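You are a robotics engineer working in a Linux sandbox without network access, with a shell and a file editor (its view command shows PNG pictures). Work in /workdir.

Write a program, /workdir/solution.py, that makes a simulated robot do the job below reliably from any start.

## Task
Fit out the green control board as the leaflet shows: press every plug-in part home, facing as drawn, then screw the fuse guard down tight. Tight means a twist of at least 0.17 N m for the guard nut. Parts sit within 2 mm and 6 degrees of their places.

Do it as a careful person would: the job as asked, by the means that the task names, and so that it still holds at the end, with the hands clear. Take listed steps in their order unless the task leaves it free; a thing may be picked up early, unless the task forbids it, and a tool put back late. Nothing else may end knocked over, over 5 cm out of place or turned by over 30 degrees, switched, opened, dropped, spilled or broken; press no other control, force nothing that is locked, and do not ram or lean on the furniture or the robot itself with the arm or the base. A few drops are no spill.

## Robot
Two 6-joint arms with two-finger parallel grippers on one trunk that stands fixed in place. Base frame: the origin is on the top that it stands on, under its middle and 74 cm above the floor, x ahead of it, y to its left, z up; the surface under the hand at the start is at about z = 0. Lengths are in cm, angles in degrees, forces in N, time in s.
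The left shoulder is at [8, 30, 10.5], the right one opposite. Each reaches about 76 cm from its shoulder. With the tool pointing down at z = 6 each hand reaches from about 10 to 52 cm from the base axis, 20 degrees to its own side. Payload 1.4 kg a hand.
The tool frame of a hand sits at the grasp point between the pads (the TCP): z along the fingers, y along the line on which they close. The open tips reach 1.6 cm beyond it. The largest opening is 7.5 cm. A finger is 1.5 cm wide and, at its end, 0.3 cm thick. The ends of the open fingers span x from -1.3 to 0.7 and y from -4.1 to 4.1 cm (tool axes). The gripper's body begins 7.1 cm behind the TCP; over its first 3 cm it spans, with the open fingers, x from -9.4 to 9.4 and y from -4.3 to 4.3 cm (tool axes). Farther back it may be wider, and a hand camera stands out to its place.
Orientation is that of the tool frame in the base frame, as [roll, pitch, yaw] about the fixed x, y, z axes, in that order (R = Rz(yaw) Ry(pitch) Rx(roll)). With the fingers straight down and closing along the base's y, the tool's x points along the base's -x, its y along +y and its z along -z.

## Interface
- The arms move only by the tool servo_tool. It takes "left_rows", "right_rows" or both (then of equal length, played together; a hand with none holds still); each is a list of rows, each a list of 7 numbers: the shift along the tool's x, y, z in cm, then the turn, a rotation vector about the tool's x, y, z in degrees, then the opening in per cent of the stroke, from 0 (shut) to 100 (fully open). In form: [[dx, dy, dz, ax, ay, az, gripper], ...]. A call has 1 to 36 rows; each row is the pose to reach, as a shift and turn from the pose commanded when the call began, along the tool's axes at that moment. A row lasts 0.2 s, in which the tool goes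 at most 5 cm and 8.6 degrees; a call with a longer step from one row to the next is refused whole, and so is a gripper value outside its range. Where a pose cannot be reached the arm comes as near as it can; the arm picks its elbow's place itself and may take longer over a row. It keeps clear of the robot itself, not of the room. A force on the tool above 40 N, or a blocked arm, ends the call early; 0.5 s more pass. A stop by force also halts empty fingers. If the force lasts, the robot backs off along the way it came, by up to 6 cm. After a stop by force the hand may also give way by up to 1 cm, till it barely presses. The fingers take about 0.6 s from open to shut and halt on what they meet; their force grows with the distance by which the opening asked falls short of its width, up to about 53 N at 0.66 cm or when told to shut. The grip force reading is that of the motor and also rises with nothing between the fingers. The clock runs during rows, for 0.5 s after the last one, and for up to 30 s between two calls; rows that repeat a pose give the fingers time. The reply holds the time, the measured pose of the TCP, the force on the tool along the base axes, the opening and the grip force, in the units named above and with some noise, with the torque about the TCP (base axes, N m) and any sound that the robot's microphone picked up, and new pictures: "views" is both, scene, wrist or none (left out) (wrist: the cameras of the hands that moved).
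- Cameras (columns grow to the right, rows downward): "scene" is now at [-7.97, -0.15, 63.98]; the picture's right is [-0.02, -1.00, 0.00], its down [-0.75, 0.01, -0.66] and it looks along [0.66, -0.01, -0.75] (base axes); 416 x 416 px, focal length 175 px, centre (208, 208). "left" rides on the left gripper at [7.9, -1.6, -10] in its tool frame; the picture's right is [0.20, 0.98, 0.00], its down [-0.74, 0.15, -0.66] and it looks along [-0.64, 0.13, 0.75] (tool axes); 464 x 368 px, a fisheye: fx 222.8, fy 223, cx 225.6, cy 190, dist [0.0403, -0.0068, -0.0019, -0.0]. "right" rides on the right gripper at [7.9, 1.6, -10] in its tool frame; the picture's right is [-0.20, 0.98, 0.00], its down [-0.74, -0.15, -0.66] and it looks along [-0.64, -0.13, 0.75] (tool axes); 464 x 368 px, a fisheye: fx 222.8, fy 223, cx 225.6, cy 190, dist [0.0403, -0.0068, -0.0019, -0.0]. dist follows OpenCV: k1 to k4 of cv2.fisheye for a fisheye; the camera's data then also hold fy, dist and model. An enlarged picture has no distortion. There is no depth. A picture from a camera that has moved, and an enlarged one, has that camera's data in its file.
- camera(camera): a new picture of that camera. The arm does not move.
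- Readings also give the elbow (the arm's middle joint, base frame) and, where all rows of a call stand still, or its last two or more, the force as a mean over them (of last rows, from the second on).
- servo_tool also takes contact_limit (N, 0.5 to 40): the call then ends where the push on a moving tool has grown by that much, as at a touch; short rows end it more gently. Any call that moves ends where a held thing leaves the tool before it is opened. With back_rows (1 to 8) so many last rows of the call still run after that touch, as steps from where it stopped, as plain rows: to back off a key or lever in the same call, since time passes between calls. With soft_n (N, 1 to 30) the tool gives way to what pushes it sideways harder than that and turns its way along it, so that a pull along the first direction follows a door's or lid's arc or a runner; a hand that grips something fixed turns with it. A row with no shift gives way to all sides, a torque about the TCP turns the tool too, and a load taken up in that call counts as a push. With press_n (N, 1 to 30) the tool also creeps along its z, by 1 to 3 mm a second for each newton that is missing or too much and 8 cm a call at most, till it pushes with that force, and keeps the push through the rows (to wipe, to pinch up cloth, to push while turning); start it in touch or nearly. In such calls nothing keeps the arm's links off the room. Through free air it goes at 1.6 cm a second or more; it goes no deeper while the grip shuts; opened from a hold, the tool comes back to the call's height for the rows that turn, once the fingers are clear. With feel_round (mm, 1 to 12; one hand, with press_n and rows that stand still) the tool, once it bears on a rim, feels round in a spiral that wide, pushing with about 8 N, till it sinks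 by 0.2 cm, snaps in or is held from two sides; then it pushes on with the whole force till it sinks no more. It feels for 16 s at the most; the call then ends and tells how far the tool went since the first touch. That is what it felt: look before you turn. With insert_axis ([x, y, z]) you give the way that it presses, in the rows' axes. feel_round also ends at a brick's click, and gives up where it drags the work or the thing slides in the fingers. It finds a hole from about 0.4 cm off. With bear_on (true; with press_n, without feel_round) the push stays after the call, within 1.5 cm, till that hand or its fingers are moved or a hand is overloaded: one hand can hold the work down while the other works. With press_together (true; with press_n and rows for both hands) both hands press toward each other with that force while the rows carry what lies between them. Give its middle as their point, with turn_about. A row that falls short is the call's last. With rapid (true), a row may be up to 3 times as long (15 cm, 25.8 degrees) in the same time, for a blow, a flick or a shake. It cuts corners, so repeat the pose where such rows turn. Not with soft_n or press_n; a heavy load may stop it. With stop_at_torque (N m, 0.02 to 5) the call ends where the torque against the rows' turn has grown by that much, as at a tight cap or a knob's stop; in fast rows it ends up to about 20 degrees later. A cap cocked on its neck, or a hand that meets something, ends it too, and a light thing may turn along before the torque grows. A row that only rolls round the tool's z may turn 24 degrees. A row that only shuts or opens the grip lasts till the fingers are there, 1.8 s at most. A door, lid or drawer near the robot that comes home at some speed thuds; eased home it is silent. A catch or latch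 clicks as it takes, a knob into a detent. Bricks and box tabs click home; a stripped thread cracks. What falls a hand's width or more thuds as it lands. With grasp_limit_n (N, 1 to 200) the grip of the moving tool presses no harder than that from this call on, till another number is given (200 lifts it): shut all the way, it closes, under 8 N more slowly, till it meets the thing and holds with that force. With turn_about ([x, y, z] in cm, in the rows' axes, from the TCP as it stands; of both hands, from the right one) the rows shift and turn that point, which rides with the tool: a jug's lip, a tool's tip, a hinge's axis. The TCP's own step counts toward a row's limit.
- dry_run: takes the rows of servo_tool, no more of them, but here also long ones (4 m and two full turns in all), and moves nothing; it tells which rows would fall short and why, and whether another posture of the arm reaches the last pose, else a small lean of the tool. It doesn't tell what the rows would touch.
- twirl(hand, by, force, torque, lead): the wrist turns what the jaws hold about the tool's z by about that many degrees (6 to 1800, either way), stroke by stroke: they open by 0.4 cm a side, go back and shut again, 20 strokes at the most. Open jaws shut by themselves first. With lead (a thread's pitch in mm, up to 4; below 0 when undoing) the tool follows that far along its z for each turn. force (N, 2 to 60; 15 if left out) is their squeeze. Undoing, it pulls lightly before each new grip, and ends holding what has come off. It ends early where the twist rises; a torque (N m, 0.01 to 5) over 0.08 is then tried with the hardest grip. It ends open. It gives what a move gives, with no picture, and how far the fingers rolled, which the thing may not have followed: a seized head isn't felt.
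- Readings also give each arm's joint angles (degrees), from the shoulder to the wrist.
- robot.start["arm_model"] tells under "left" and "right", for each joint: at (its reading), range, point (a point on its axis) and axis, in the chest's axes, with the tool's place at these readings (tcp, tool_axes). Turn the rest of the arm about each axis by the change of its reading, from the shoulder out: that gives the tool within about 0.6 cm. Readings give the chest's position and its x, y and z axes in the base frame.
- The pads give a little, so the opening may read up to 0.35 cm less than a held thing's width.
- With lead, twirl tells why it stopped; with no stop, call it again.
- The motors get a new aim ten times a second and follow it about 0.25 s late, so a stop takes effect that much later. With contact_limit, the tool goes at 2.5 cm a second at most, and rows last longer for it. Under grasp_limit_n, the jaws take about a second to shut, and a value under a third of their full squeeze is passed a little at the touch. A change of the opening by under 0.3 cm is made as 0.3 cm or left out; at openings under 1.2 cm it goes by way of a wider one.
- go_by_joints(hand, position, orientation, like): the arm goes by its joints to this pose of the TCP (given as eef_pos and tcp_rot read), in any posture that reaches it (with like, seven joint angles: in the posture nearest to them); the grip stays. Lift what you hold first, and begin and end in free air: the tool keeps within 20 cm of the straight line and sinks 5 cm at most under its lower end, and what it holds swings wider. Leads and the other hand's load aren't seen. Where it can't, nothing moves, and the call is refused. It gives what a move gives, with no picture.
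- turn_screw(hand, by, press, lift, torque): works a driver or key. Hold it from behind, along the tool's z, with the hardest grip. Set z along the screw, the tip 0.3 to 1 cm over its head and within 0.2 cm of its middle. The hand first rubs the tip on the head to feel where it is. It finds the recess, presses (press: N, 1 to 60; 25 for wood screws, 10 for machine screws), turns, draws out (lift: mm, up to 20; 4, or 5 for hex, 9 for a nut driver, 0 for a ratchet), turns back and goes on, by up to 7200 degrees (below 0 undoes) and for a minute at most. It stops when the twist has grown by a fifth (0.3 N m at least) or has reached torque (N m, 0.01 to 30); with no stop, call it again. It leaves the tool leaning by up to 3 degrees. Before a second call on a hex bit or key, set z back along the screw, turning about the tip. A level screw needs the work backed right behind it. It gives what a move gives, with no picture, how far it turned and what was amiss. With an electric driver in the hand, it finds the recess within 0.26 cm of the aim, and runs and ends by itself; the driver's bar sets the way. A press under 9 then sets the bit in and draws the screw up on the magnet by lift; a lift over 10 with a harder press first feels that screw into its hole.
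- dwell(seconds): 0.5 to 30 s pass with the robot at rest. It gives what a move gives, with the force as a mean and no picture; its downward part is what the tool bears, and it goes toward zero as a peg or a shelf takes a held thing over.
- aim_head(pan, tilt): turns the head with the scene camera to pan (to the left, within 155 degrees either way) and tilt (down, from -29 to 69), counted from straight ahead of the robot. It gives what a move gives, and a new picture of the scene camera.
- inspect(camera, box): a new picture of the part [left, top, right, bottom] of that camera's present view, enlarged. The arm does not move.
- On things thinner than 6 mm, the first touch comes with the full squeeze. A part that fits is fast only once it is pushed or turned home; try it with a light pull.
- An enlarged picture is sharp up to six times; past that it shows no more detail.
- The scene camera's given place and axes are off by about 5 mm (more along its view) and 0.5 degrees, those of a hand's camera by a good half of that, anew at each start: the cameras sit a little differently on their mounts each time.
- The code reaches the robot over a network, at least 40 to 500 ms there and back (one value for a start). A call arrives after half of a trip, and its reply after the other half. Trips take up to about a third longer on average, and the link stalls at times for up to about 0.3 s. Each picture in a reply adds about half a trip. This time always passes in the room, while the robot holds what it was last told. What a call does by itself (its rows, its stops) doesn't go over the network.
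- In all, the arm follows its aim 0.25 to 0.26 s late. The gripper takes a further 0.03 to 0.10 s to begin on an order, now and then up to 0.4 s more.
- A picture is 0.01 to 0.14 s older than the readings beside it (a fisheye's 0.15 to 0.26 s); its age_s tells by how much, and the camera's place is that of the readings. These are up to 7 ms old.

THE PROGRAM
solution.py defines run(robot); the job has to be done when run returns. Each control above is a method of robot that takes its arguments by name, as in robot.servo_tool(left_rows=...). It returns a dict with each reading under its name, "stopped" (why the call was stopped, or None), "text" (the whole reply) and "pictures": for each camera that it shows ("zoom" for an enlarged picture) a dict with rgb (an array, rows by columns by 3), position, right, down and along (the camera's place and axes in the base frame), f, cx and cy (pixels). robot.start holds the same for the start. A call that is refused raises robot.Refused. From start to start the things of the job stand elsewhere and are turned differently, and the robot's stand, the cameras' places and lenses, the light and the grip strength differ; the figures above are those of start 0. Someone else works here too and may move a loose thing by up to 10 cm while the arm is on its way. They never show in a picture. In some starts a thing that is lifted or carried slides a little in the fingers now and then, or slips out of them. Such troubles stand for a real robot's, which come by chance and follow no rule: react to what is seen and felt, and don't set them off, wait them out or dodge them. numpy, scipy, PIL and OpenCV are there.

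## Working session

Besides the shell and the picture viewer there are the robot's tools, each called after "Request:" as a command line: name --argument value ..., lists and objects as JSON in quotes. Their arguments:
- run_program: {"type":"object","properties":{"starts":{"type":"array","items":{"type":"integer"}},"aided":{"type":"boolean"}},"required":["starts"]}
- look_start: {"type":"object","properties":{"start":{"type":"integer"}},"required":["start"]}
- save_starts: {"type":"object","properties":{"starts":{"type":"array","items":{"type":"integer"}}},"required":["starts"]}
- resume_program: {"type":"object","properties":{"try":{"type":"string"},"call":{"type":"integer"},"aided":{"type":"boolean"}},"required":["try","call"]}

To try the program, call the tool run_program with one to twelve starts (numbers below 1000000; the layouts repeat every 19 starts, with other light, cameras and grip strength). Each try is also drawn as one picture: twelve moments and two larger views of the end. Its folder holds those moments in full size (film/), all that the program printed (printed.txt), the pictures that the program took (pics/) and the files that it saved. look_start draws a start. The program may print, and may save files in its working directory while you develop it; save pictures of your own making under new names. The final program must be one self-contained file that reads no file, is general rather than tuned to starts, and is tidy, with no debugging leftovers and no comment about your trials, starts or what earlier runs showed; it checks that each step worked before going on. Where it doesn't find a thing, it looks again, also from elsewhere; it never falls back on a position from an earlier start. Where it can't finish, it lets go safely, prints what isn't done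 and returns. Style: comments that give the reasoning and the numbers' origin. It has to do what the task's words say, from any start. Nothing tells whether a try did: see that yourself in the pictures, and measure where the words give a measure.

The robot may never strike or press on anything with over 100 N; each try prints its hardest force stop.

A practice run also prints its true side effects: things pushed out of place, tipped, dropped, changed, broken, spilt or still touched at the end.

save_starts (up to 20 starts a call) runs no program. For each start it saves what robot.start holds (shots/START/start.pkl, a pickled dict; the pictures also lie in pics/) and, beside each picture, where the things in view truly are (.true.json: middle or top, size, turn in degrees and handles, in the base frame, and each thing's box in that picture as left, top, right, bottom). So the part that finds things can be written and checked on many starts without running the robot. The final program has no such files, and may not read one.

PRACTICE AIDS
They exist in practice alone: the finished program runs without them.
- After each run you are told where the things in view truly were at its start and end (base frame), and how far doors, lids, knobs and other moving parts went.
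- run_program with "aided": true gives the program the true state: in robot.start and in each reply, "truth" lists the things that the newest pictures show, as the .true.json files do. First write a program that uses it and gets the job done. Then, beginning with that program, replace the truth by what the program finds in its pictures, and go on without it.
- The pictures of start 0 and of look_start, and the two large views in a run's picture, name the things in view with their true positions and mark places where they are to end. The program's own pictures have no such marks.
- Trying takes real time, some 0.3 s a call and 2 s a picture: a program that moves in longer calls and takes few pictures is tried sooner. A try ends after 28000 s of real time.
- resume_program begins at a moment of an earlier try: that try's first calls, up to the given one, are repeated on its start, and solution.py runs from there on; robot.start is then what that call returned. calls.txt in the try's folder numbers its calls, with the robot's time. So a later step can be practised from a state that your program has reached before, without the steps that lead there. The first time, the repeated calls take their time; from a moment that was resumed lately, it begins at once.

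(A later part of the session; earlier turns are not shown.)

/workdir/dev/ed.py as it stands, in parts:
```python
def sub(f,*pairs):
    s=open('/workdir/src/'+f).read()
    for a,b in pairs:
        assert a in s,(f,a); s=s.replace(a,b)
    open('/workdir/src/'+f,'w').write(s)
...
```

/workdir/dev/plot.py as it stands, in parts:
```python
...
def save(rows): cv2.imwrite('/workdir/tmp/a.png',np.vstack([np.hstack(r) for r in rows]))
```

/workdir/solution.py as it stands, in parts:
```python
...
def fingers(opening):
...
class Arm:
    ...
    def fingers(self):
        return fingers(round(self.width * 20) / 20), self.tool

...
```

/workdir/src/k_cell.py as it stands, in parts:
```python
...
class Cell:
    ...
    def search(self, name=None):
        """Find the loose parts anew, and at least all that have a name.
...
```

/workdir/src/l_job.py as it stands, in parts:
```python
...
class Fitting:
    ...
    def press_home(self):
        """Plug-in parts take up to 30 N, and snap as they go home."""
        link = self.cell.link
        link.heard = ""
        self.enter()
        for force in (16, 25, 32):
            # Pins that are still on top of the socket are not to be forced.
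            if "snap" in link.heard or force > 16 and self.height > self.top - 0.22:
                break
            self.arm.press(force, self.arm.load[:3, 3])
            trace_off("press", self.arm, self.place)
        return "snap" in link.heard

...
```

Request:
run_program --starts '[176,186,155,156]'

```text
start 176: the program ran to its end; ended at 2401 s after 1266 calls; force stops 0; side effects: none; picture: runs/032_start176/film.png
truly, at the start (base frame, cm): white standoff middle [22.6, -32.4, 1.7], turned -104.0 degrees; fuse guard middle [34.2, -38.2, 2.3], turned -94.0 degrees; yellow fuse middle [48.3, -12.3, 0.5], turned -82.0 degrees; green fuse middle [31.7, 20.7, 1.8], turned 160.0 degrees; orange fuse middle [42.2, 14.6, 1.6], turned -128.0 degrees; blue fuse middle [17.7, 11.2, 0.5], turned -82.0 degrees; driver module middle [16.9, -2.2, 1.4], turned -146.0 degrees; driver module middle [31.2, 7.4, 1.3], turned -3.0 degrees; driver module middle [34.6, -12.0, 2.4], turned 6.0 degrees; cube relay middle [43.3, -1.9, 1.7], turned 54.0 degrees; cube relay middle [48.3, 4.5, 1.7], turned -177.0 degrees; processor module middle [21.8, -8.5, 1.8], turned 21.0 degrees; radio module middle [52.6, 27.8, 1.1], turned 50.0 degrees; arming plug middle [17.3, 18.4, 0.7], turned -20.0 degrees; guard nut middle [44.0, -42.0, 0.8], turned -164.0 degrees; guard nut middle [26.8, -25.4, 0.8], turned 17.0 degrees
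truly, at the end (base frame, cm): white standoff middle [36.7, -17.4, 3.1], turned -79.0 degrees; fuse guard middle [36.7, -8.6, 5.0], turned 90.0 degrees; yellow fuse middle [36.7, -3.2, 3.1], turned -90.0 degrees; green fuse middle [36.7, -6.8, 3.1], turned -90.0 degrees; orange fuse middle [36.7, -10.3, 3.0], turned -90.0 degrees; driver module middle [31.5, 0.2, 2.9], turned -89.0 degrees; driver module middle [31.5, -8.2, 2.9], turned -90.0 degrees; cube relay middle [31.5, -12.6, 3.3], turned -90.0 degrees; cube relay middle [31.5, -17.4, 3.3], turned -89.0 degrees; processor module middle [26.3, -1.9, 2.7], turned -90.0 degrees; radio module middle [26.3, -9.3, 3.5], turned -90.0 degrees; arming plug middle [26.3, -16.1, 3.4], turned -91.0 degrees; guard nut middle [36.7, -17.3, 5.9], turned 77.0 degrees
Trouble with the green fuse: the green fuse doesn't go in
Trouble with the green fuse: the green fuse doesn't go in
Trouble with the driver: there is no driver where one seemed to be
All parts are fitted, and the nuts are tight.

start 186: the program ran to its end; ended at 2500 s after 1113 calls; force stops 1, the hardest at 41 N; side effects: none; picture: runs/032_start186/film.png
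truly, at the start (base frame, cm): white standoff middle [31.3, -28.1, 1.7], turned 16.0 degrees; white standoff middle [48.4, -11.6, 1.7], turned 65.0 degrees; fuse guard middle [32.8, -41.0, 2.3], turned -92.0 degrees; yellow fuse middle [34.3, 25.8, 1.6], turned 134.0 degrees; green fuse middle [46.4, -3.3, 0.5], turned -135.0 degrees; orange fuse middle [33.2, 2.0, 0.5], turned 139.0 degrees; blue fuse middle [56.7, 15.9, 0.5], turned 4.0 degrees; driver module middle [51.3, 10.5, 1.4], turned 23.0 degrees; driver module middle [24.7, 2.2, 1.3], turned -163.0 degrees; driver module middle [16.7, 4.2, 1.4], turned 120.0 degrees; cube relay middle [20.4, -2.3, 1.7], turned -102.0 degrees; cube relay middle [16.3, 27.4, 1.7], turned 54.0 degrees; processor module middle [22.8, 16.7, 2.3], turned 169.0 degrees; radio module middle [41.8, -12.5, 2.0], turned 169.0 degrees; arming plug middle [34.9, -21.3, 2.1], turned 179.0 degrees; guard nut middle [47.0, -16.4, 0.8], turned -7.0 degrees
truly, at the end (base frame, cm): white standoff middle [36.7, -22.4, 3.1], turned 52.0 degrees; white standoff middle [36.7, -4.7, 3.1], turned -18.0 degrees; fuse guard middle [36.7, -13.5, 5.0], turned 90.0 degrees; yellow fuse middle [36.7, -8.1, 3.1], turned 90.0 degrees; green fuse middle [36.7, -11.8, 3.1], turned 90.0 degrees; orange fuse middle [36.7, -15.3, 3.1], turned 90.0 degrees; driver module middle [31.5, -13.2, 2.9], turned -91.0 degrees; driver module middle [31.5, -4.8, 2.9], turned -89.0 degrees; driver module middle [31.5, -9.0, 2.9], turned -90.0 degrees; cube relay middle [31.5, -17.5, 3.3], turned -90.0 degrees; cube relay middle [31.5, -22.4, 3.3], turned -90.0 degrees; processor module middle [26.3, -6.9, 2.8], turned -90.0 degrees; radio module middle [26.3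, -14.4, 3.5], turned -89.0 degrees; arming plug middle [26.3, -21.2, 3.4], turned -91.0 degrees; guard nut middle [36.7, -4.8, 5.9], turned -83.0 degrees; guard nut middle [36.7, -22.3, 5.9], turned -73.0 degrees
Trouble with the green fuse: the right arm stopped: stopped in row 5 (right hand): the force on the tool passed its limit at 41 N (the readings are from after the stop); the commanded pose is now the measured one
Trouble with the orange fuse: the fingers missed the arming plug
Trouble with the blue fuse: the right arm has no free way
Trouble with the blue fuse: the right arm has no free way
Trouble with the driver: the left arm stopped: stopped in row 7 (left hand): the held thing left the tool; the commanded pose is now the measured one
All parts are fitted, and the nuts are tight.

start 155: the program ran to its end; ended at 2200 s after 1056 calls; force stops 0; side effects: none; picture: runs/032_start155/film.png
truly, at the start (base frame, cm): white standoff middle [43.1, 15.6, 1.7], turned 72.0 degrees; white standoff middle [35.7, -32.6, 1.7], turned -44.0 degrees; fuse guard middle [36.6, -20.4, 2.3], turned -90.0 degrees; yellow fuse middle [58.3, 31.8, 0.5], turned -55.0 degrees; green fuse middle [29.9, 25.4, 1.6], turned -54.0 degrees; orange fuse middle [46.3, -1.4, 0.5], turned 13.0 degrees; blue fuse middle [38.3, 17.2, 1.9], turned 103.0 degrees; driver module middle [52.4, 15.9, 1.4], turned 53.0 degrees; driver module middle [47.5, 22.3, 1.4], turned 48.0 degrees; driver module middle [22.2, 37.0, 1.4], turned 79.0 degrees; cube relay middle [30.0, 21.0, 1.8], turned 55.0 degrees; cube relay middle [21.7, 24.5, 1.4], turned -63.0 degrees; processor module middle [24.4, 21.2, 1.1], turned 164.0 degrees; radio module middle [50.5,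 8.4, 1.1], turned -140.0 degrees; arming plug middle [39.8, 35.4, 1.8], turned 74.0 degrees; guard nut middle [42.7, -24.6, 0.8], turned 124.0 degrees
truly, at the end (base frame, cm): white standoff middle [36.7, 15.3, 3.1], turned 87.0 degrees; white standoff middle [36.7, -2.4, 3.1], turned -7.0 degrees; fuse guard middle [36.7, 6.5, 5.0], turned -90.0 degrees; yellow fuse middle [36.7, 11.9, 3.0], turned -90.0 degrees; green fuse middle [36.7, 8.3, 3.1], turned -90.0 degrees; orange fuse middle [36.7, 4.6, 3.1], turned 90.0 degrees; blue fuse middle [36.7, 1.0, 3.1], turned 90.0 degrees; driver module middle [31.5, 11.0, 2.9], turned -91.0 degrees; driver module middle [31.5, 15.3, 2.9], turned -90.0 degrees; driver module middle [31.5, 6.9, 2.9], turned -90.0 degrees; cube relay middle [31.5, 2.5, 3.3], turned -90.0 degrees; cube relay middle [31.5, -2.4, 3.3], turned -90.0 degrees; processor module middle [26.3, 13.1, 2.7], turned -90.0 degrees; radio module middle [26.3, 5.6, 3.5], turned -89.0 degrees; arming plug middle [26.3, -1.1, 3.4], turned -90.0 degrees; guard nut middle [36.7, 15.3, 5.9], turned 159.0 degrees
Trouble with the yellow fuse: the left arm stopped: stopped in row 1 (left hand): the held thing left the tool; the commanded pose is now the measured one
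Trouble with the green fuse: the right arm has no free way
Trouble with the driver: the right arm stopped: stopped in row 4 (right hand): the arm was blocked; the commanded pose is now the measured one
All parts are fitted, and the nuts are tight.

start 156: the program ran to its end; ended at 2173 s after 947 calls; force stops 0; side effects: none; picture: runs/032_start156/film.png
truly, at the start (base frame, cm): white standoff middle [43.3, -11.9, 1.7], turned 168.0 degrees; fuse guard middle [34.5, -25.9, 2.3], turned -100.0 degrees; yellow fuse middle [39.2, 29.4, 1.6], turned 90.0 degrees; green fuse middle [19.2, 18.1, 0.5], turned -169.0 degrees; orange fuse middle [20.0, -3.9, 0.5], turned 101.0 degrees; blue fuse middle [21.0, 2.7, 0.5], turned -87.0 degrees; driver module middle [19.8, 25.9, 1.4], turned 28.0 degrees; driver module middle [37.1, 16.6, 2.4], turned -29.0 degrees; driver module middle [45.9, 7.8, 1.4], turned 41.0 degrees; cube relay middle [34.5, 35.7, 2.8], turned -168.0 degrees; cube relay middle [23.8, 45.5, 1.7], turned 166.0 degrees; processor module middle [50.5, 38.1, 1.1], turned 68.0 degrees; radio module middle [28.1, 1.7, 3.3], turned -167.0 degrees; arming plug middle [45.4, -0.8, 0.7], turned -96.0 degrees; guard nut middle [21.0, -35.7, 0.8], turned -70.0 degrees; guard nut middle [43.0, -6.8, 0.8], turned -112.0 degrees
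truly, at the end (base frame, cm): white standoff middle [36.7, -2.4, 3.1], turned 32.0 degrees; fuse guard middle [36.7, 6.5, 5.0], turned -90.0 degrees; yellow fuse middle [36.7, 11.8, 3.1], turned 90.0 degrees; driver module middle [31.5, 6.8, 3.0], turned -91.0 degrees; driver module middle [31.5, 15.3, 2.9], turned -90.0 degrees; driver module middle [31.5, 11.0, 3.0], turned -90.0 degrees; cube relay middle [31.5, 2.5, 3.3], turned -90.0 degrees; cube relay middle [31.5, -2.4, 3.3], turned -90.0 degrees; processor module middle [26.3, 13.1, 2.7], turned -90.0 degrees; radio module middle [26.4, 5.6, 3.5], turned -90.0 degrees; arming plug middle [26.3, -1.2, 3.4], turned -90.0 degrees; guard nut middle [36.7, -2.3, 5.9], turned 15.0 degrees; guard nut middle [36.7, 15.3, 5.9], turned 120.0 degrees
Trouble with the green fuse: the green fuse isn't where it should be
Trouble with the green fuse: the right arm stopped: right hand out of reach, approached as far as the arm can
Trouble with the orange fuse: the left arm has no free way
Trouble with the blue fuse: the right arm has no free way
All parts are fitted, and the nuts are tight.
```

```bash
cd /workdir; cp -r src src_v13; for s in 176 186 155 156; do echo == $s; grep -E "winder|seated \[" runs/032_start$s/log.txt | tail -8 | cut -c1-90; grep -E " twist |winder" runs/032_start$s/log.txt | awk '/winder/{if(l)print l; l=""} /twist/{a=b;b=c;c=$5; l="last twists " a " " b " " c " at " $4} END{print l}'; grep -c " stroke " runs/032_start$s/log.txt; done; for s in 186 155 156; do echo == $s; grep -B7 -E "TROUBLE.*(no free way|force on|out of reach)" runs/032_start$s/log.txt | grep -vE "play |facings" | cut -c1-150; done
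```

```text
== 176
1793 c972 seated [-0.05 -0.05  0.61] [-1.03 -1.31  0.31]
1793 c972 winder right 84.00
1798 c975 seated [-0.03  0.01  0.48] [0.55 1.15 0.14]
2168 c1160 seated [-0.04 -0.   -0.02] [-1.31 -0.62  0.18]
2212 c1186 seated [0.01 0.01 0.67] [-0.78 -1.07  0.07]
2212 c1186 winder right 236.00
2220 c1190 seated [ 0.03 -0.02  0.51] [ 2.54  0.15 -0.17]
2397 c1265 seated [ 0.02  0.01 -0.19] [ 1.78 -0.37  0.3 ]
last twists 0.25 0.23 0.25 at 20.00
last twists 0.21 0.25 0.30 at 12.00
36
== 186
2030 c937 seated [-0.04 -0.01  0.56] [-1.42 -0.29 -0.04]
2030 c937 winder right 232.00
2038 c940 seated [-0.03 -0.    0.7 ] [-1.25 -0.55 -0.06]
2235 c1005 seated [0.   0.03 0.16] [ 0.81 -2.06 -0.27]
2295 c1036 seated [0.03 0.01 0.57] [-1.07  1.03  0.19]
2295 c1036 winder right 236.00
2301 c1039 seated [0.03 0.01 0.44] [ 1.2  -0.19  0.  ]
2495 c1112 seated [ 0.03  0.05 -0.21] [ 0.26 -1.31 -0.02]
last twists 0.23 0.29 0.34 at 12.00
last twists 0.18 0.26 0.30 at 24.00
20
== 155
1758 c891 seated [-0.06 -0.05  0.6 ] [-1.03 -0.37  0.14]
1758 c891 winder left 236.00
1769 c895 seated [0.03 0.02 0.61] [-0.68 -3.56  0.09]
1950 c958 seated [-0.01  0.01  0.08] [-1.34  0.94  0.08]
2003 c986 seated [ 0.03 -0.01  0.53] [-1.17  2.   -0.18]
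2003 c986 winder right 232.00
2010 c989 seated [ 0.01 -0.03  0.61] [-0.57  2.53 -0.03]
2194 c1054 seated [ 0.02  0.   -0.12] [1.81 0.05 0.06]
last twists 0.25 0.26 0.30 at 16.00
last twists 0.25 0.29 0.29 at 16.00
20
== 156
1728 c789 seated [-0.02  0.01  0.82] [-0.41  0.75  0.22]
1728 c789 winder left 236.00
1734 c792 seated [-0.02  0.01  0.67] [-0.82  0.88  0.22]
1914 c852 seated [ 0.03 -0.    0.09] [-0.55 -2.63 -0.06]
1978 c882 seated [ 0.   -0.    0.56] [-0.28  1.47 -0.41]
1978 c882 winder right 236.00
1984 c885 seated [ 0.04 -0.02  0.68] [ 1.88  3.07 -0.06]
2166 c945 seated [ 0.04 -0.01 -0.03] [2.43 0.05 0.04]
last twists 0.19 0.28 0.33 at 16.00
last twists 0.22 0.23 0.31 at 16.00
20
== 186
chest axes: [[1.0, 0.0, 0.0001], [0.0, 1.0, 0.0], [-0.0001, 0.0, 1.0]]
head pan, tilt: [-0.1, 57.9]
stops so far: 1, the hardest at 41 N
stopped in row 5 (right hand): the force on the tool passed its limit at 41 N (the readings are from after the stop); the commanded pose is now the me
 419 c201 KEY stopped in row 5 (right hand) the force on the tool passed its limit at 41 N (the readings are from after the stop); the commanded pose 
 420 c202 found aim right [ 0.05  0.14  0.    0.08 -0.38 -0.01] [-1.8 -0.5  1.8]
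 422 c203 found aim left [0. 0. 0. 0. 0. 0.] [-0.2 -0.2  1.4]
 422 c203 TROUBLE the right arm stopped: stopped in row 5 (right hand): the force on the tool passed its limit at 41 N (the readings are from after th
--
 740 c352 in hand [-0.25  0.02  0.09] [ 0.65 -0.07 -0.73]
 740 c352 plan blue fuse left 0.0 inf right inf 0.3
 740 c352 chain left w 2.9 dip 0.7 z [-1.   0.  -0.3] right w 0.9 dip 1.3 z [ 0.   0.3 -1. ]
 740 c352 go left 2 [-12.01  16.78  86.44  80.38 -33.97 -34.44]
 746 c355   #117 follow blue fuse sup 0.84 merit 4.19
 746 c355 in hand [ 0.01  0.01 -0.02] [-0.62 -0.09 -0.28]
 746 c355 TROUBLE the right arm has no free way
--
 753 c358 plan blue fuse left 0.0 inf right inf 0.3
 753 c358 chain left w 2.9 dip 0.7 z [-1.   0.  -0.3] right w 0.9 dip 1.3 z [ 0.   0.3 -1. ]
 753 c358 go right 1 [  0. -40.  85.  10.   0.   0.]
 756 c359 go left 1 [-40.99   3.03  95.96  75.2  -15.95 -84.37]
 758 c361   #118 follow blue fuse sup 0.83 merit 4.60
 758 c361 in hand [ 0.02 -0.01 -0.03] [0.12 0.09 0.25]
 758 c361 TROUBLE the right arm has no free way
== 155
 369 c215 in hand [-0.06 -0.06  0.11] [ 0.12 -0.66  0.58]
 369 c215 plan green fuse left 0.0 0.4 right inf 1.7
 369 c215 chain left w 2.9 dip 0.7 z [ 1.  -0.  -0.2] right w 0.9 dip 1.6 z [ 0.  -0.5 -0.9]
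 369 c215 go left 2 [-42.11  13.16  82.72  79.45 -18.86 -62.  ]
 374 c218   #81 follow green fuse sup 0.84 merit 4.61
 374 c218 in hand [ 0.04 -0.01 -0.07] [-0.45  0.08 -0.33]
 374 c218 TROUBLE the right arm has no free way
== 156
 330 c161 go left 1 [  0. -40.  85.  10.   0.   0.]
 336 c162 go right 1 [ 84.24  48.96  35.24  92.97 -12.24  72.67]
 340 c164   #62 follow green fuse sup 0.81 merit 4.73
 340 c164 sighted [0.12 1.03]
 343 c165 KEY right hand out of reach, approached as far as the arm can row 6 (row 6: the arm would meet the robot's body; short by 1.0 cm and 1.0 deg
 344 c166 found aim right [-0.06 -0.03  0.16 -0.11  0.1  -0.05] [ 0.5 -0.1 -1. ]
 344 c166 TROUBLE the right arm stopped: right hand out of reach, approached as far as the arm can
--
 521 c243 in hand [-0.19 -0.    0.19] [-0.25  3.24  0.42]
 521 c243 plan orange fuse left inf 0.7 right 0.0 0.7
 521 c243 chain right w 2.9 dip 0.7 z [ 1.   0.  -0.1] left w 0.9 dip 1.6 z [ 0.   0.3 -1. ]
 521 c243 go right 2 [48.45 17.09 83.89 69.02 33.2  86.11]
 527 c246   #88 follow orange fuse sup 0.76 merit 4.73
 527 c246 in hand [-0.03  0.    0.04] [-0.11 -1.01 -0.03]
 527 c246 TROUBLE the left arm has no free way
--
 619 c291 in hand [ 0.1  -0.05 -0.07] [-0.01  0.33 -0.74]
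 619 c291 plan blue fuse left 0.0 0.7 right inf 0.7
 619 c291 chain left w 2.9 dip 0.7 z [ 1.   0.  -0.3] right w 0.9 dip 1.6 z [ 0.  -0.3 -1. ]
 619 c291 go left 1 [-44.74  -7.14 116.3   40.53 -22.01 -89.6 ]
 624 c293   #105 follow blue fuse sup 0.67 merit 5.71
 624 c293 in hand [-0.04  0.01  0.06] [ 0.28 -1.38  0.22]
 624 c293 TROUBLE the right arm has no free way
```

View /workdir/runs/032_start176/film.png

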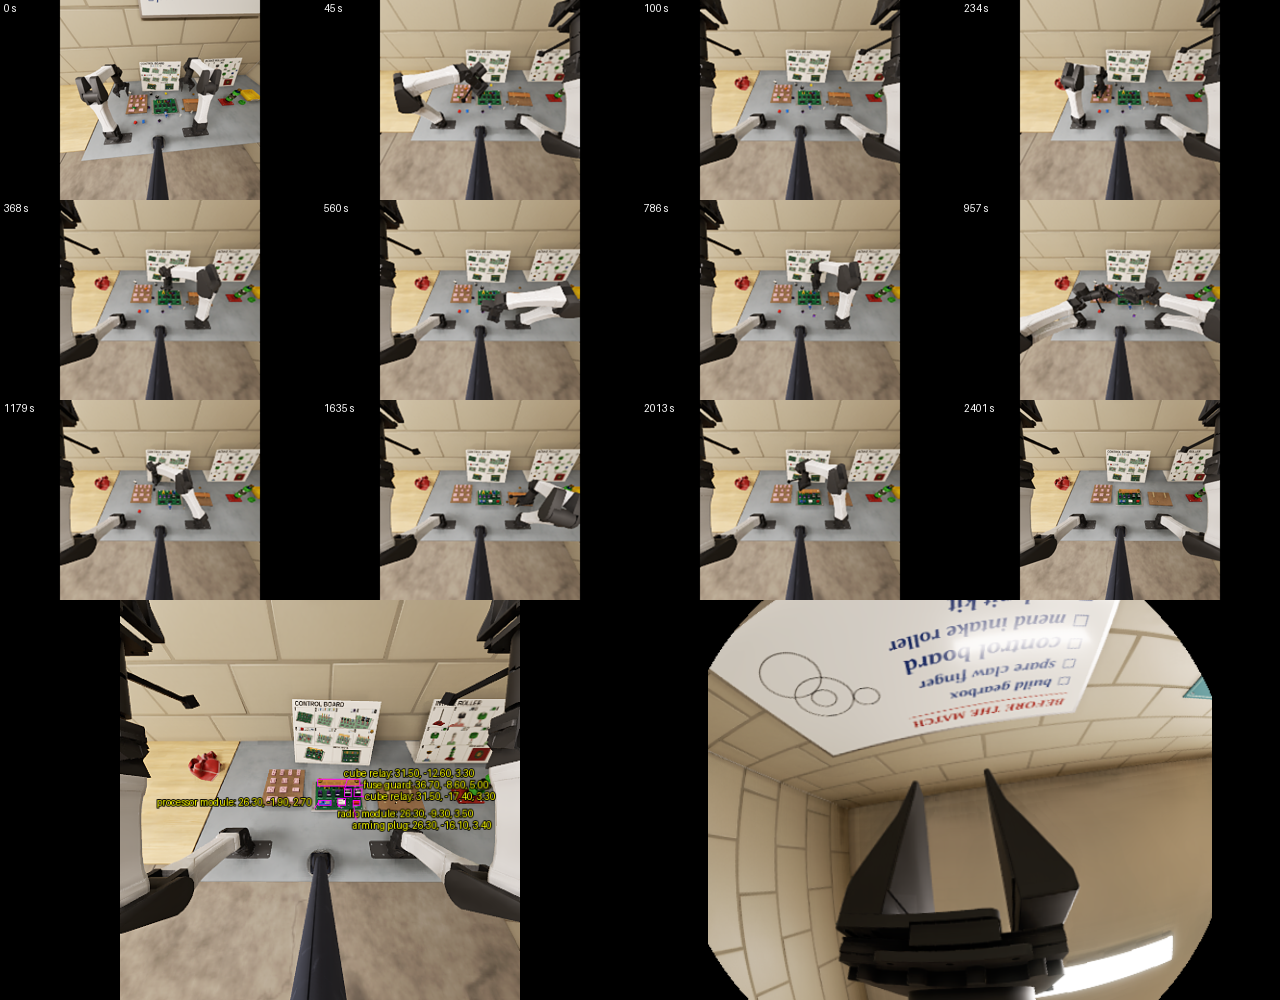

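```bash
cd /workdir; X='candidate|survey' ./F 032_start186 385 432 | cut -c1-150 | tail -26; grep -c "no free way" runs/0{28,29,30,31}*/printed.txt | tr '\n' ' '; X='candidate|survey' ./F 032_start186 520 560 | cut -c1-150 | tail -22; grep -n "def room" -A22 src/g_room.py | tail -42
```

```text
 385 run right 0.0 aside 0.18 short 0.05 ang 0.27
 388 run right 0.0 aside 0.17 short -0.06 ang 0.41
 391 run right 0.0 aside 0.05 short -0.03 ang 0.21
 394 run right 0.8 aside 0.06 short 0.16 ang 0.21
 394 tap [-0.01 -0.06 0.68] [-0.2 -0.05 0.02] F [-0.2 -2.4 7.5]
 411 KEY the right tool went since the first touch [-0.01, -0.04, -0.16]
 411 feel None s allow a turn about the tool's z of: [10.0, -230.0] | the right tool went since the first touch: [-0.01,
 412 felt [-0.02 -0. 0.63] [ 0.9 -0.68 0.36] F [-0.9 -0.5 3.5]
 415 press [-0.3 -0.18 0.28] [ 0.09 -0.08 0.56] F [ 0.4 -0.6 20.8]
 417 press [-0.67 -0.3 -0.36] [-0.58 1.19 0.57] F [ 1.1 -1.4 28.9]
 419 STOPPED stopped in row 5 (right hand): the force on the tool passed its limit at 41 N (the readings are from after 
 419 KEY stopped in row 5 (right hand) the force on the tool passed its limit at 41 N (the readings are from after the s
 422 TROUBLE the right arm stopped: stopped in row 5 (right hand): the force on the tool passed its limit at 41 N (the r
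 422 STEP green fuse 1
 425 pull 1.31 [-0.4 1.1 0. ]
 426 plan green fuse left inf 1.9 right 0.0 0.3
 426 chain right w 2.9 dip 1.6 z [-0.5 0. -0.8]
 426 go right 1 [ 10.35 9.6 102.32 61.35 31.54 102.5 ]
 432 run right 0.0 aside 0.10 short 0.01 ang 0.18
 432 #75 follow green fuse sup 0.73 merit 0.83
 432 in hand [ 0. -0.01 0.02] [-0.14 0.66 0.05]
 432 #76 seat sup 0.76
 432 board off [0.25 0.04 0.02] [ 0.15 -0.27 0.08]
runs/028_start159/printed.txt:0 runs/028_start161/printed.txt:1 runs/028_start162/printed.txt:0 runs/028_start168/printed.txt:0 runs/029_start153/printed.txt:0 runs/029_start178/printed.txt:0 runs/029_start180/printed.txt:1 runs/029_start187/printed.txt:0 runs/030_start152/printed.txt:0 runs/030_start154/printed.txt:0 runs/030_start164/printed.txt:0 runs/030_start169/printed.txt:0 runs/031_start157/printed.txt:14 runs/031_start158/printed.txt:0 runs/031_start167/printed.txt:0 runs/031_start171/printed.txt:0  538 go left 2 [ -9.63 17.46 95.38 72.07 -42.92 -97.48]
 542 #85 board sup 0.80
 542 #86 examine orange fuse sup 0.82 merit 6.89
 542 #87 follow orange fuse sup 0.82 merit 6.88
 542 plan orange fuse left 1.4 2.8 right 0.7 0.3
 542 chain left w 2.9 dip 0.7 z [-1. 0. 0.3] right w 0.9 dip 0.7 z [ 0. 0. -1.]
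 542 go left 2 [-45.37 19.55 83.57 61.66 1.08 -5.03]
 550 #88 follow orange fuse sup 0.81 merit 6.43
 550 sighted [0.15 2.54]
 554 run left 0.0 aside 0.13 short 0.05 ang 0.19
 554 #89 follow orange fuse sup 0.85 merit 6.47
 554 sighted [0.07 0.45]
 558 run left 1.6 aside 0.10 short 0.06 ang 0.36
 558 arrived [-0.06 -0.07 -0.06] 0.36 [-0.3 -0.7 0.7]
 559 shut 2.79 2.90
90:    def room(self, terrain, other=None, hands=True):
91-        """All the room that it has, up to 2.5 cm."""
92-        rooms = [terrain.room(self.points, (0.5, 1.2, 2.5)), self.own_room(terrain)]
93-        if other is not None:
94-            apart = norm(self.balls[..., None, :] - other.balls[..., None, :, :]) - RADII[:, None] - RADII
95-            rooms += [apart.min((-1, -2)), self.from_balls(other.balls, RADII), other.from_balls(self.balls, RADII)]
96-        if other is not None and hands:
97-            rooms += [hand_clearance(carry(inverse(a.tool), b.points), a.opening, a.opening).min(-1)
98-                      for a, b in ((self, other), (other, self))]
99-        return np.min(rooms, 0)
```

```bash
cd /workdir; python - <<'E'
import glob,re,numpy as np
res=[]
for f in glob.glob('runs/0[23]*/log.txt'):
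    if f[5:8]<'028': continue
    seq=[]
    def end(ok):
        for a in seq: res.append((a,ok))
    snap=False
    for l in open(f):
        if 'heard snap' in l: snap=True
        m=re.search(r'c\d+ press \[([^\]]*)\]',l)
        if m:
            v=np.array(m.group(1).split(),float)
            if snap: end(True); seq=[]; snap=False
            else: seq.append(round(float(np.hypot(*v[:2])),2))
        elif re.search(r' tap |STEP',l): end(False); seq=[]; snap=False
print('later snapped',sorted(a for a,o in res if o)[-12:],sum(o for a,o in res)); print('not',sorted(a for a,o in res if not o)[-25:])
E
```

```text
later snapped [0.24, 0.24, 0.28, 0.28, 0.31, 0.31, 0.31, 0.32, 0.34, 0.34, 0.36, 0.75] 72
not [0.46, 0.47, 0.47, 0.48, 0.48, 0.49, 0.5, 0.51, 0.51, 0.52, 0.54, 0.56, 0.56, 0.57, 0.59, 0.61, 0.62, 0.62, 0.63, 0.66, 0.67, 0.7, 0.73, 0.74, 0.74]
```

```bash
cd /workdir/dev; cat > /tmp/e.py <<'E'
from ed import *
sub('l_job.py',('''            # Pins that are still on top of the socket are not to be forced.
            if "snap" in link.heard or force > 16 and self.height > self.top - 0.22:
''','''            # Pins that are still on top of the socket are not to be forced, nor a part that swivels in the fingers.
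            if "snap" in link.heard or force > 16 and (self.height > self.top - 0.22 or self.aside > 0.5):
'''))
E
PYTHONPATH=.:$PYTHONPATH python /tmp/e.py; python build.py final; python lint.py; cd ..; grep -nE "trace|open\(|pickle|watchdog|truth|start ?[0-9]|earlier run|trial" solution.py | head; sed -n 1,40p solution.py; python -c "import solution; print(solution.run)"; rm -rf __pycache__; cp solution.py final_033.py.txt
```

```text
3017 lines
unused: []
unused methods/attrs: []
unknown attrs: ['equations', 'start', 'Refused', 'catch_warnings', 'simplefilter']
long lines []
181:        traces = (a[:3, :3] * (b @ self.alike)[:, :3, :3]).sum((1, 2))
182:        return np.degrees(np.arccos(np.clip((traces.max() - 1) / 2, -1, 1)))
"""Fit out the control board as its leaflet shows, and screw the fuse guard down.

The head's camera finds the board and the loose parts. The arms' readings are several degrees off, so
each arm first learns its errors from pictures of the board. Then, in the leaflet's order, each part is

  looked at from two sides, to fit its known shape to the edges in the pictures;
  picked up, and passed from hand to hand if it lies the wrong way up;
  measured in the fingers, in the same picture as its seat;
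  and pressed till it snaps home, slid down its stud, or wound down till its twist is high enough.

Each step is checked by sight, touch or sound. After any trouble the hands back off, the table is
searched again, and the step begins anew. Lengths are in cm, angles in degrees and forces in N.
"""

import warnings
from collections import Counter
from contextlib import suppress
from dataclasses import dataclass, replace
from functools import cached_property, lru_cache

import cv2
import numpy as np
from numpy.lib.stride_tricks import sliding_window_view
from scipy.linalg import block_diag
from scipy.spatial import ConvexHull
from scipy.spatial.transform import Rotation

cv2.setNumThreads(1)
CHANCE = np.random.default_rng(0)


# ----------------------------------------------------------------------------------------------
# Poses: 4 x 4 matrices, lengths in cm, angles in degrees
# ----------------------------------------------------------------------------------------------

X, Y, Z = np.eye(3)


def pose(rotation=None, place=(0, 0, 0)):
    """A pose, or many of them, from rotation matrices and places."""
<function run at 0x7f794f651e40>
```

Request:
run_program --starts '[166,170,160,163]'

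```text
start 166: the program ran to its end; ended at 2288 s after 1038 calls; force stops 0; side effects: none; picture: runs/033_start166/film.png
truly, at the start (base frame, cm): white standoff middle [41.8, -27.9, 1.7], turned 18.0 degrees; fuse guard middle [41.3, -41.3, 2.3], turned -85.0 degrees; yellow fuse middle [35.2, -2.5, 1.9], turned 90.0 degrees; green fuse middle [10.9, -10.4, 0.5], turned 178.0 degrees; orange fuse middle [32.5, 26.1, 1.0], turned 84.0 degrees; blue fuse middle [49.5, -9.0, 0.5], turned 104.0 degrees; driver module middle [43.0, -17.5, 1.2], turned -140.0 degrees; driver module middle [51.2, 25.7, 1.3], turned 36.0 degrees; driver module middle [45.1, -23.9, 1.4], turned -70.0 degrees; cube relay middle [21.2, 5.9, 1.7], turned -17.0 degrees; cube relay middle [48.7, -14.8, 1.7], turned 72.0 degrees; processor module middle [23.4, 18.8, 1.6], turned 167.0 degrees; radio module middle [44.6, -3.2, 1.1], turned -10.0 degrees; arming plug middle [27.2, 0.7, 1.0], turned 93.0 degrees; guard nut middle [20.2, -21.5, 0.8], turned 179.0 degrees; guard board middle [37.8, -41.6, 1.2], turned -85.0 degrees
truly, at the end (base frame, cm): white standoff middle [36.7, -22.3, 3.1], turned -152.0 degrees; fuse guard middle [36.7, -13.5, 5.0], turned 90.0 degrees; yellow fuse middle [36.7, -8.1, 3.1], turned -90.0 degrees; orange fuse middle [36.7, -15.3, 3.1], turned -90.0 degrees; blue fuse middle [36.7, -19.0, 3.1], turned -90.0 degrees; driver module middle [31.5, -4.7, 2.9], turned -90.0 degrees; driver module middle [31.5, -13.2, 2.9], turned -89.0 degrees; driver module middle [31.5, -8.9, 2.9], turned -90.0 degrees; cube relay middle [31.5, -22.3, 3.3], turned -90.0 degrees; cube relay middle [31.5, -17.5, 3.3], turned -90.0 degrees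; processor module middle [26.3, -6.9, 2.7], turned -90.0 degrees; radio module middle [26.4, -14.3, 3.5], turned -90.0 degrees; arming plug middle [26.3, -21.1, 3.4], turned -91.0 degrees; guard nut middle [36.7, -22.3, 5.9], turned 70.0 degrees
Trouble with the radio: the left arm has no free way
All parts are fitted, and the nuts are tight.

start 170: the program ran to its end; ended at 1951 s after 915 calls; force stops 0; side effects: none; picture: runs/033_start170/film.png
truly, at the start (base frame, cm): white standoff middle [43.4, -26.4, 1.7], turned -23.0 degrees; fuse guard middle [35.8, -33.9, 2.3], turned -93.0 degrees; yellow fuse middle [38.7, 9.5, 1.1], turned -92.0 degrees; green fuse middle [46.4, 13.2, 1.6], turned -24.0 degrees; orange fuse middle [59.6, 28.4, 0.5], turned -77.0 degrees; blue fuse middle [40.1, -3.6, 1.9], turned 17.0 degrees; driver module middle [20.7, 9.9, 1.4], turned -10.0 degrees; driver module middle [34.3, 11.3, 1.0], turned -81.0 degrees; driver module middle [28.8, 2.5, 2.4], turned 74.0 degrees; cube relay middle [48.0, 2.4, 1.7], turned -57.0 degrees; cube relay middle [24.1, 9.1, 2.3], turned -90.0 degrees; processor module middle [46.4, 36.2, 1.1], turned 104.0 degrees; radio module middle [41.7, 38.4, 1.1], turned 85.0 degrees; arming plug middle [21.3, -1.5, 1.3], turned -43.0 degrees; guard nut middle [29.4, -19.5, 0.8], turned -48.0 degrees; guard nut middle [19.3, -10.0, 0.8], turned -102.0 degrees
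truly, at the end (base frame, cm): white standoff middle [36.7, -12.4, 3.1], turned -8.0 degrees; fuse guard middle [36.7, -3.5, 5.0], turned -90.0 degrees; yellow fuse middle [36.7, 1.9, 3.0], turned 90.0 degrees; green fuse middle [36.7, -1.8, 3.0], turned -90.0 degrees; orange fuse middle [36.7, -5.4, 3.1], turned 90.0 degrees; blue fuse middle [36.7, -9.0, 3.1], turned -90.0 degrees; driver module middle [31.5, -3.2, 2.9], turned -91.0 degrees; driver module middle [31.5, 1.0, 3.0], turned -90.0 degrees; driver module middle [31.5, 5.2, 2.9], turned -90.0 degrees; cube relay middle [31.5, -12.3, 3.3], turned -90.0 degrees; cube relay middle [31.5, -7.5, 3.3], turned -90.0 degrees; processor module middle [26.3, 3.1, 2.7], turned -90.0 degrees; radio module middle [26.3, -4.4, 3.5], turned -90.0 degrees; arming plug middle [26.3, -11.1, 3.4], turned -90.0 degrees; guard nut middle [36.7, -12.4, 5.9], turned -18.0 degrees
Trouble with the orange fuse: the left arm stopped: stopped in row 3 (left hand): the arm was blocked; the commanded pose is now the measured one
All parts are fitted, and the nuts are tight.

start 160: the program ran to its end; ended at 1861 s after 1254 calls; force stops 0; side effects: none; picture: runs/033_start160/film.png
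truly, at the start (base frame, cm): white standoff middle [19.4, -39.1, 1.7], turned -117.0 degrees; white standoff middle [18.1, -42.8, 1.7], turned 111.0 degrees; fuse guard middle [31.6, -35.4, 2.3], turned -90.0 degrees; yellow fuse middle [43.7, 19.9, 0.5], turned 17.0 degrees; green fuse middle [41.0, 29.3, 1.0], turned 70.0 degrees; orange fuse middle [46.4, 12.8, 0.5], turned 100.0 degrees; blue fuse middle [27.3, 6.4, 1.0], turned -90.0 degrees; driver module middle [42.5, 3.9, 1.4], turned -112.0 degrees; driver module middle [15.8, 24.7, 1.4], turned 16.0 degrees; driver module middle [18.8, 6.6, 1.4], turned -176.0 degrees; cube relay middle [19.2, -6.0, 3.1], turned 103.0 degrees; cube relay middle [33.2, 2.4, 3.1], turned -5.0 degrees; processor module middle [16.3, 7.9, 1.1], turned -113.0 degrees; radio module middle [37.0, 14.1, 2.2], turned 177.0 degrees; arming plug middle [31.0, 19.2, 2.3], turned 83.0 degrees; guard nut middle [25.9, -22.7, 0.8], turned -86.0 degrees
truly, at the end (base frame, cm): white standoff middle [19.4, -39.1, 1.7], turned -117.0 degrees; white standoff middle [18.1, -42.8, 1.7], turned 111.0 degrees; fuse guard middle [31.6, -35.4, 2.3], turned -90.0 degrees; yellow fuse middle [44.1, 55.7, 1.5], turned 73.0 degrees; green fuse middle [41.0, 29.3, 1.0], turned 70.0 degrees; orange fuse middle [46.4, 12.8, 0.5], turned 100.0 degrees; blue fuse middle [27.3, 6.4, 1.0], turned -90.0 degrees; driver module middle [42.5, 3.9, 1.4], turned -112.0 degrees; driver module middle [15.8, 24.7, 1.4], turned 16.0 degrees; driver module middle [18.8, 6.6, 1.4], turned -176.0 degrees; cube relay middle [19.2, -6.0, 3.1], turned 103.0 degrees; cube relay middle [33.2, 2.4, 3.1], turned -5.0 degrees; processor module middle [16.3, 7.9,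 1.1], turned -113.0 degrees; radio module middle [37.0, 14.1, 2.2], turned 177.0 degrees; arming plug middle [31.0, 19.2, 2.3], turned 83.0 degrees; guard nut middle [25.9, -22.7, 0.8], turned -86.0 degrees
Trouble with the yellow fuse: the fingers have met something by the yellow fuse
Trouble with the yellow fuse: the fingers have met something by the yellow fuse
Trouble with the yellow fuse: the left arm stopped: stopped in row 8 (left hand): the held thing left the tool; the commanded pose is now the measured one
Trouble with the yellow fuse: no yellow fuse is in sight
Trouble with the yellow fuse: no yellow fuse is in sight
Trouble with the yellow fuse: no yellow fuse is in sight
Trouble with the yellow fuse: no yellow fuse is in sight
Trouble with the yellow fuse: no yellow fuse is in sight
Trouble with the yellow fuse: no yellow fuse is in sight
Trouble with the yellow fuse: no yellow fuse is in sight
Trouble with the yellow fuse: no yellow fuse is in sight
Trouble with the yellow fuse: no yellow fuse is in sight
Trouble with the yellow fuse: no yellow fuse is in sight
Trouble with the yellow fuse: no yellow fuse is in sight
Not done: yellow fuse, green fuse, orange fuse, blue fuse, driver, driver, driver, relay, relay, arming plug, radio, processor, standoff, standoff, guard, nut, nut

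start 163: the program ran to its end; ended at 1946 s after 951 calls; force stops 0; side effects: none; picture: runs/033_start163/film.png
truly, at the start (base frame, cm): white standoff middle [43.8, -15.0, 1.7], turned -64.0 degrees; white standoff middle [42.0, -8.9, 1.7], turned -94.0 degrees; fuse guard middle [39.4, -30.5, 2.3], turned -92.0 degrees; yellow fuse middle [39.4, 3.6, 1.9], turned 20.0 degrees; green fuse middle [45.8, -3.7, 0.5], turned -120.0 degrees; orange fuse middle [42.5, -13.0, 0.5], turned -170.0 degrees; blue fuse middle [50.3, 12.8, 0.5], turned 10.0 degrees; driver module middle [21.9, 7.4, 1.4], turned 177.0 degrees; driver module middle [47.6, 3.0, 1.4], turned -16.0 degrees; driver module middle [29.1, 14.2, 2.1], turned -167.0 degrees; cube relay middle [32.7, 34.8, 1.4], turned -149.0 degrees; cube relay middle [32.3, 8.4, 2.3], turned -164.0 degrees; processor module middle [17.5, 10.0, 1.1], turned 119.0 degrees; radio module middle [44.8, 10.9, 1.1], turned -166.0 degrees; arming plug middle [42.7, 36.2, 0.7], turned -105.0 degrees; guard nut middle [19.5, -6.9, 0.8], turned -58.0 degrees
truly, at the end (base frame, cm): white standoff middle [36.7, -12.3, 3.1], turned -42.0 degrees; fuse guard middle [36.7, -3.5, 5.0], turned 90.0 degrees; yellow fuse middle [36.7, 1.9, 3.1], turned -90.0 degrees; green fuse middle [36.7, -1.8, 3.1], turned -90.0 degrees; blue fuse middle [36.7, -8.9, 3.1], turned -90.0 degrees; driver module middle [31.5, 1.1, 2.9], turned -90.0 degrees; driver module middle [31.5, -3.2, 3.0], turned -90.0 degrees; driver module middle [31.5, 5.2, 2.9], turned -89.0 degrees; cube relay middle [31.5, -12.3, 3.3], turned -90.0 degrees; cube relay middle [31.5, -7.5, 3.3], turned -90.0 degrees; processor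 module middle [26.3, 3.1, 2.7], turned -90.0 degrees; radio module middle [26.3, -4.4, 3.5], turned -90.0 degrees; arming plug middle [26.3, -11.1, 3.4], turned -91.0 degrees; guard nut middle [36.7, -12.3, 5.9], turned -128.0 degrees; guard nut middle [36.7, 5.3, 5.9], turned 152.0 degrees
All parts are fitted, and the nuts are tight.
```

```bash
cd /workdir; python - <<'E'
import os,re,glob,time
r='runs/031_start158'
t={}
for l in open(r+'/log.txt'):
    m=re.match(r'\s*(\d+) c(\d+)\s+#(\d+) ',l)
    if m: t[int(m[3])]=(int(m[1]),int(m[2]))
F=sorted(glob.glob(r+'/d/*.pkl')); last=None
for f in F[::22]+F[-1:]:
    n=int(os.path.basename(f)[:4])
    if n in t:
        w=os.path.getmtime(f)
        if last: print(time.strftime('%H:%M',time.gmtime(w)),t[n],'real/sim %.2f'%((w-last[0])/max(t[n][0]-last[1],1)))
        last=(w,t[n][0])
E
for r in runs/033_*; do echo $r $(stat -c %y $r/film.png | cut -c12-19); done; head -c 600 runs/033_start160/calls.txt; grep -n -iE "left the tool|thud" runs/033_start160/calls.txt | head -3 | cut -c1-300
python - <<'E'
from PIL import Image
import glob
ims=[]
for s in (166,170):
    P=sorted(glob.glob(f'/workdir/runs/033_start{s}/pics/*.png'),key=lambda p:int(p.split('/')[-1].split('_')[0])); print(s,[p.split('/')[-1] for p in P[-14:]])
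    ims+= [Image.open(p).convert('RGB').resize((230,230)) for p in P[-12:]]
W=Image.new('RGB',(6*230,4*230))
for i,im in enumerate(ims): W.paste(im,(i%6*230,i//6*230))
W.save('/workdir/tmp/ends.png')
E
```

```text
20:08 (185, 133) real/sim 1.99
20:10 (270, 186) real/sim 1.45
20:14 (398, 248) real/sim 1.65
20:18 (517, 310) real/sim 1.90
20:20 (623, 365) real/sim 1.60
20:24 (769, 430) real/sim 1.29
20:26 (875, 492) real/sim 1.29
20:29 (999, 560) real/sim 1.32
20:33 (1157, 646) real/sim 1.50
20:37 (1295, 718) real/sim 2.05
20:41 (1401, 789) real/sim 2.16
20:45 (1509, 857) real/sim 1.91
20:51 (1752, 954) real/sim 1.58
20:54 (1867, 1027) real/sim 1.42
20:57 (1966, 1075) real/sim 2.13
21:03 (2155, 1153) real/sim 1.78
21:06 (2287, 1221) real/sim 1.68
21:09 (2399, 1288) real/sim 1.55
21:17 (2659, 1406) real/sim 1.66
21:22 (2889, 1504) real/sim 1.37
runs/033_start160 00:00:00
runs/033_start163 00:00:00
runs/033_start166 00:00:00
runs/033_start170 00:00:00
1 0.8 s go_by_joints
2 2.1 s servo_tool
3 4.3 s servo_tool
4 5.2 s go_by_joints
5 6.5 s servo_tool
6 8.7 s servo_tool
7 10.0 s aim_head
8 10.3 s inspect
9 10.5 s inspect
10 10.8 s inspect
11 11.0 s inspect
12 11.2 s inspect
13 11.5 s inspect
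14 11.7 s inspect
15 12.0 s inspect
16 12.2 s inspect
17 12.5 s inspect
18 17.7 s servo_tool
19 17.9 s inspect
20 20.7 s servo_tool
21 24.0 s servo_tool
22 24.1 s inspect
23 24.5 s inspect
24 27.0 s servo_tool
25 29.3 s servo_tool
26 31.3 s servo_tool
27 31.5 s inspect
28 31.8 s inspect
29 35.7 s servo_tool
30 35.9 s inspect
31 39.0 s servo_tool
32 39.2 s 166 ['919_zoom.png', '924_zoom.png', '932_zoom.png', '937_zoom.png', '998_zoom.png', '1000_zoom.png', '1003_zoom.png', '1007_zoom.png', '1009_zoom.png', '1013_zoom.png', '1018_zoom.png', '1026_zoom.png', '1029_zoom.png', '1103_zoom.png']
170 ['862_zoom.png', '865_zoom.png', '868_zoom.png', '872_zoom.png', '877_zoom.png', '880_zoom.png', '881_zoom.png', '883_zoom.png', '884_zoom.png', '889_zoom.png', '893_zoom.png', '903_zoom.png', '908_zoom.png', '977_zoom.png']
```

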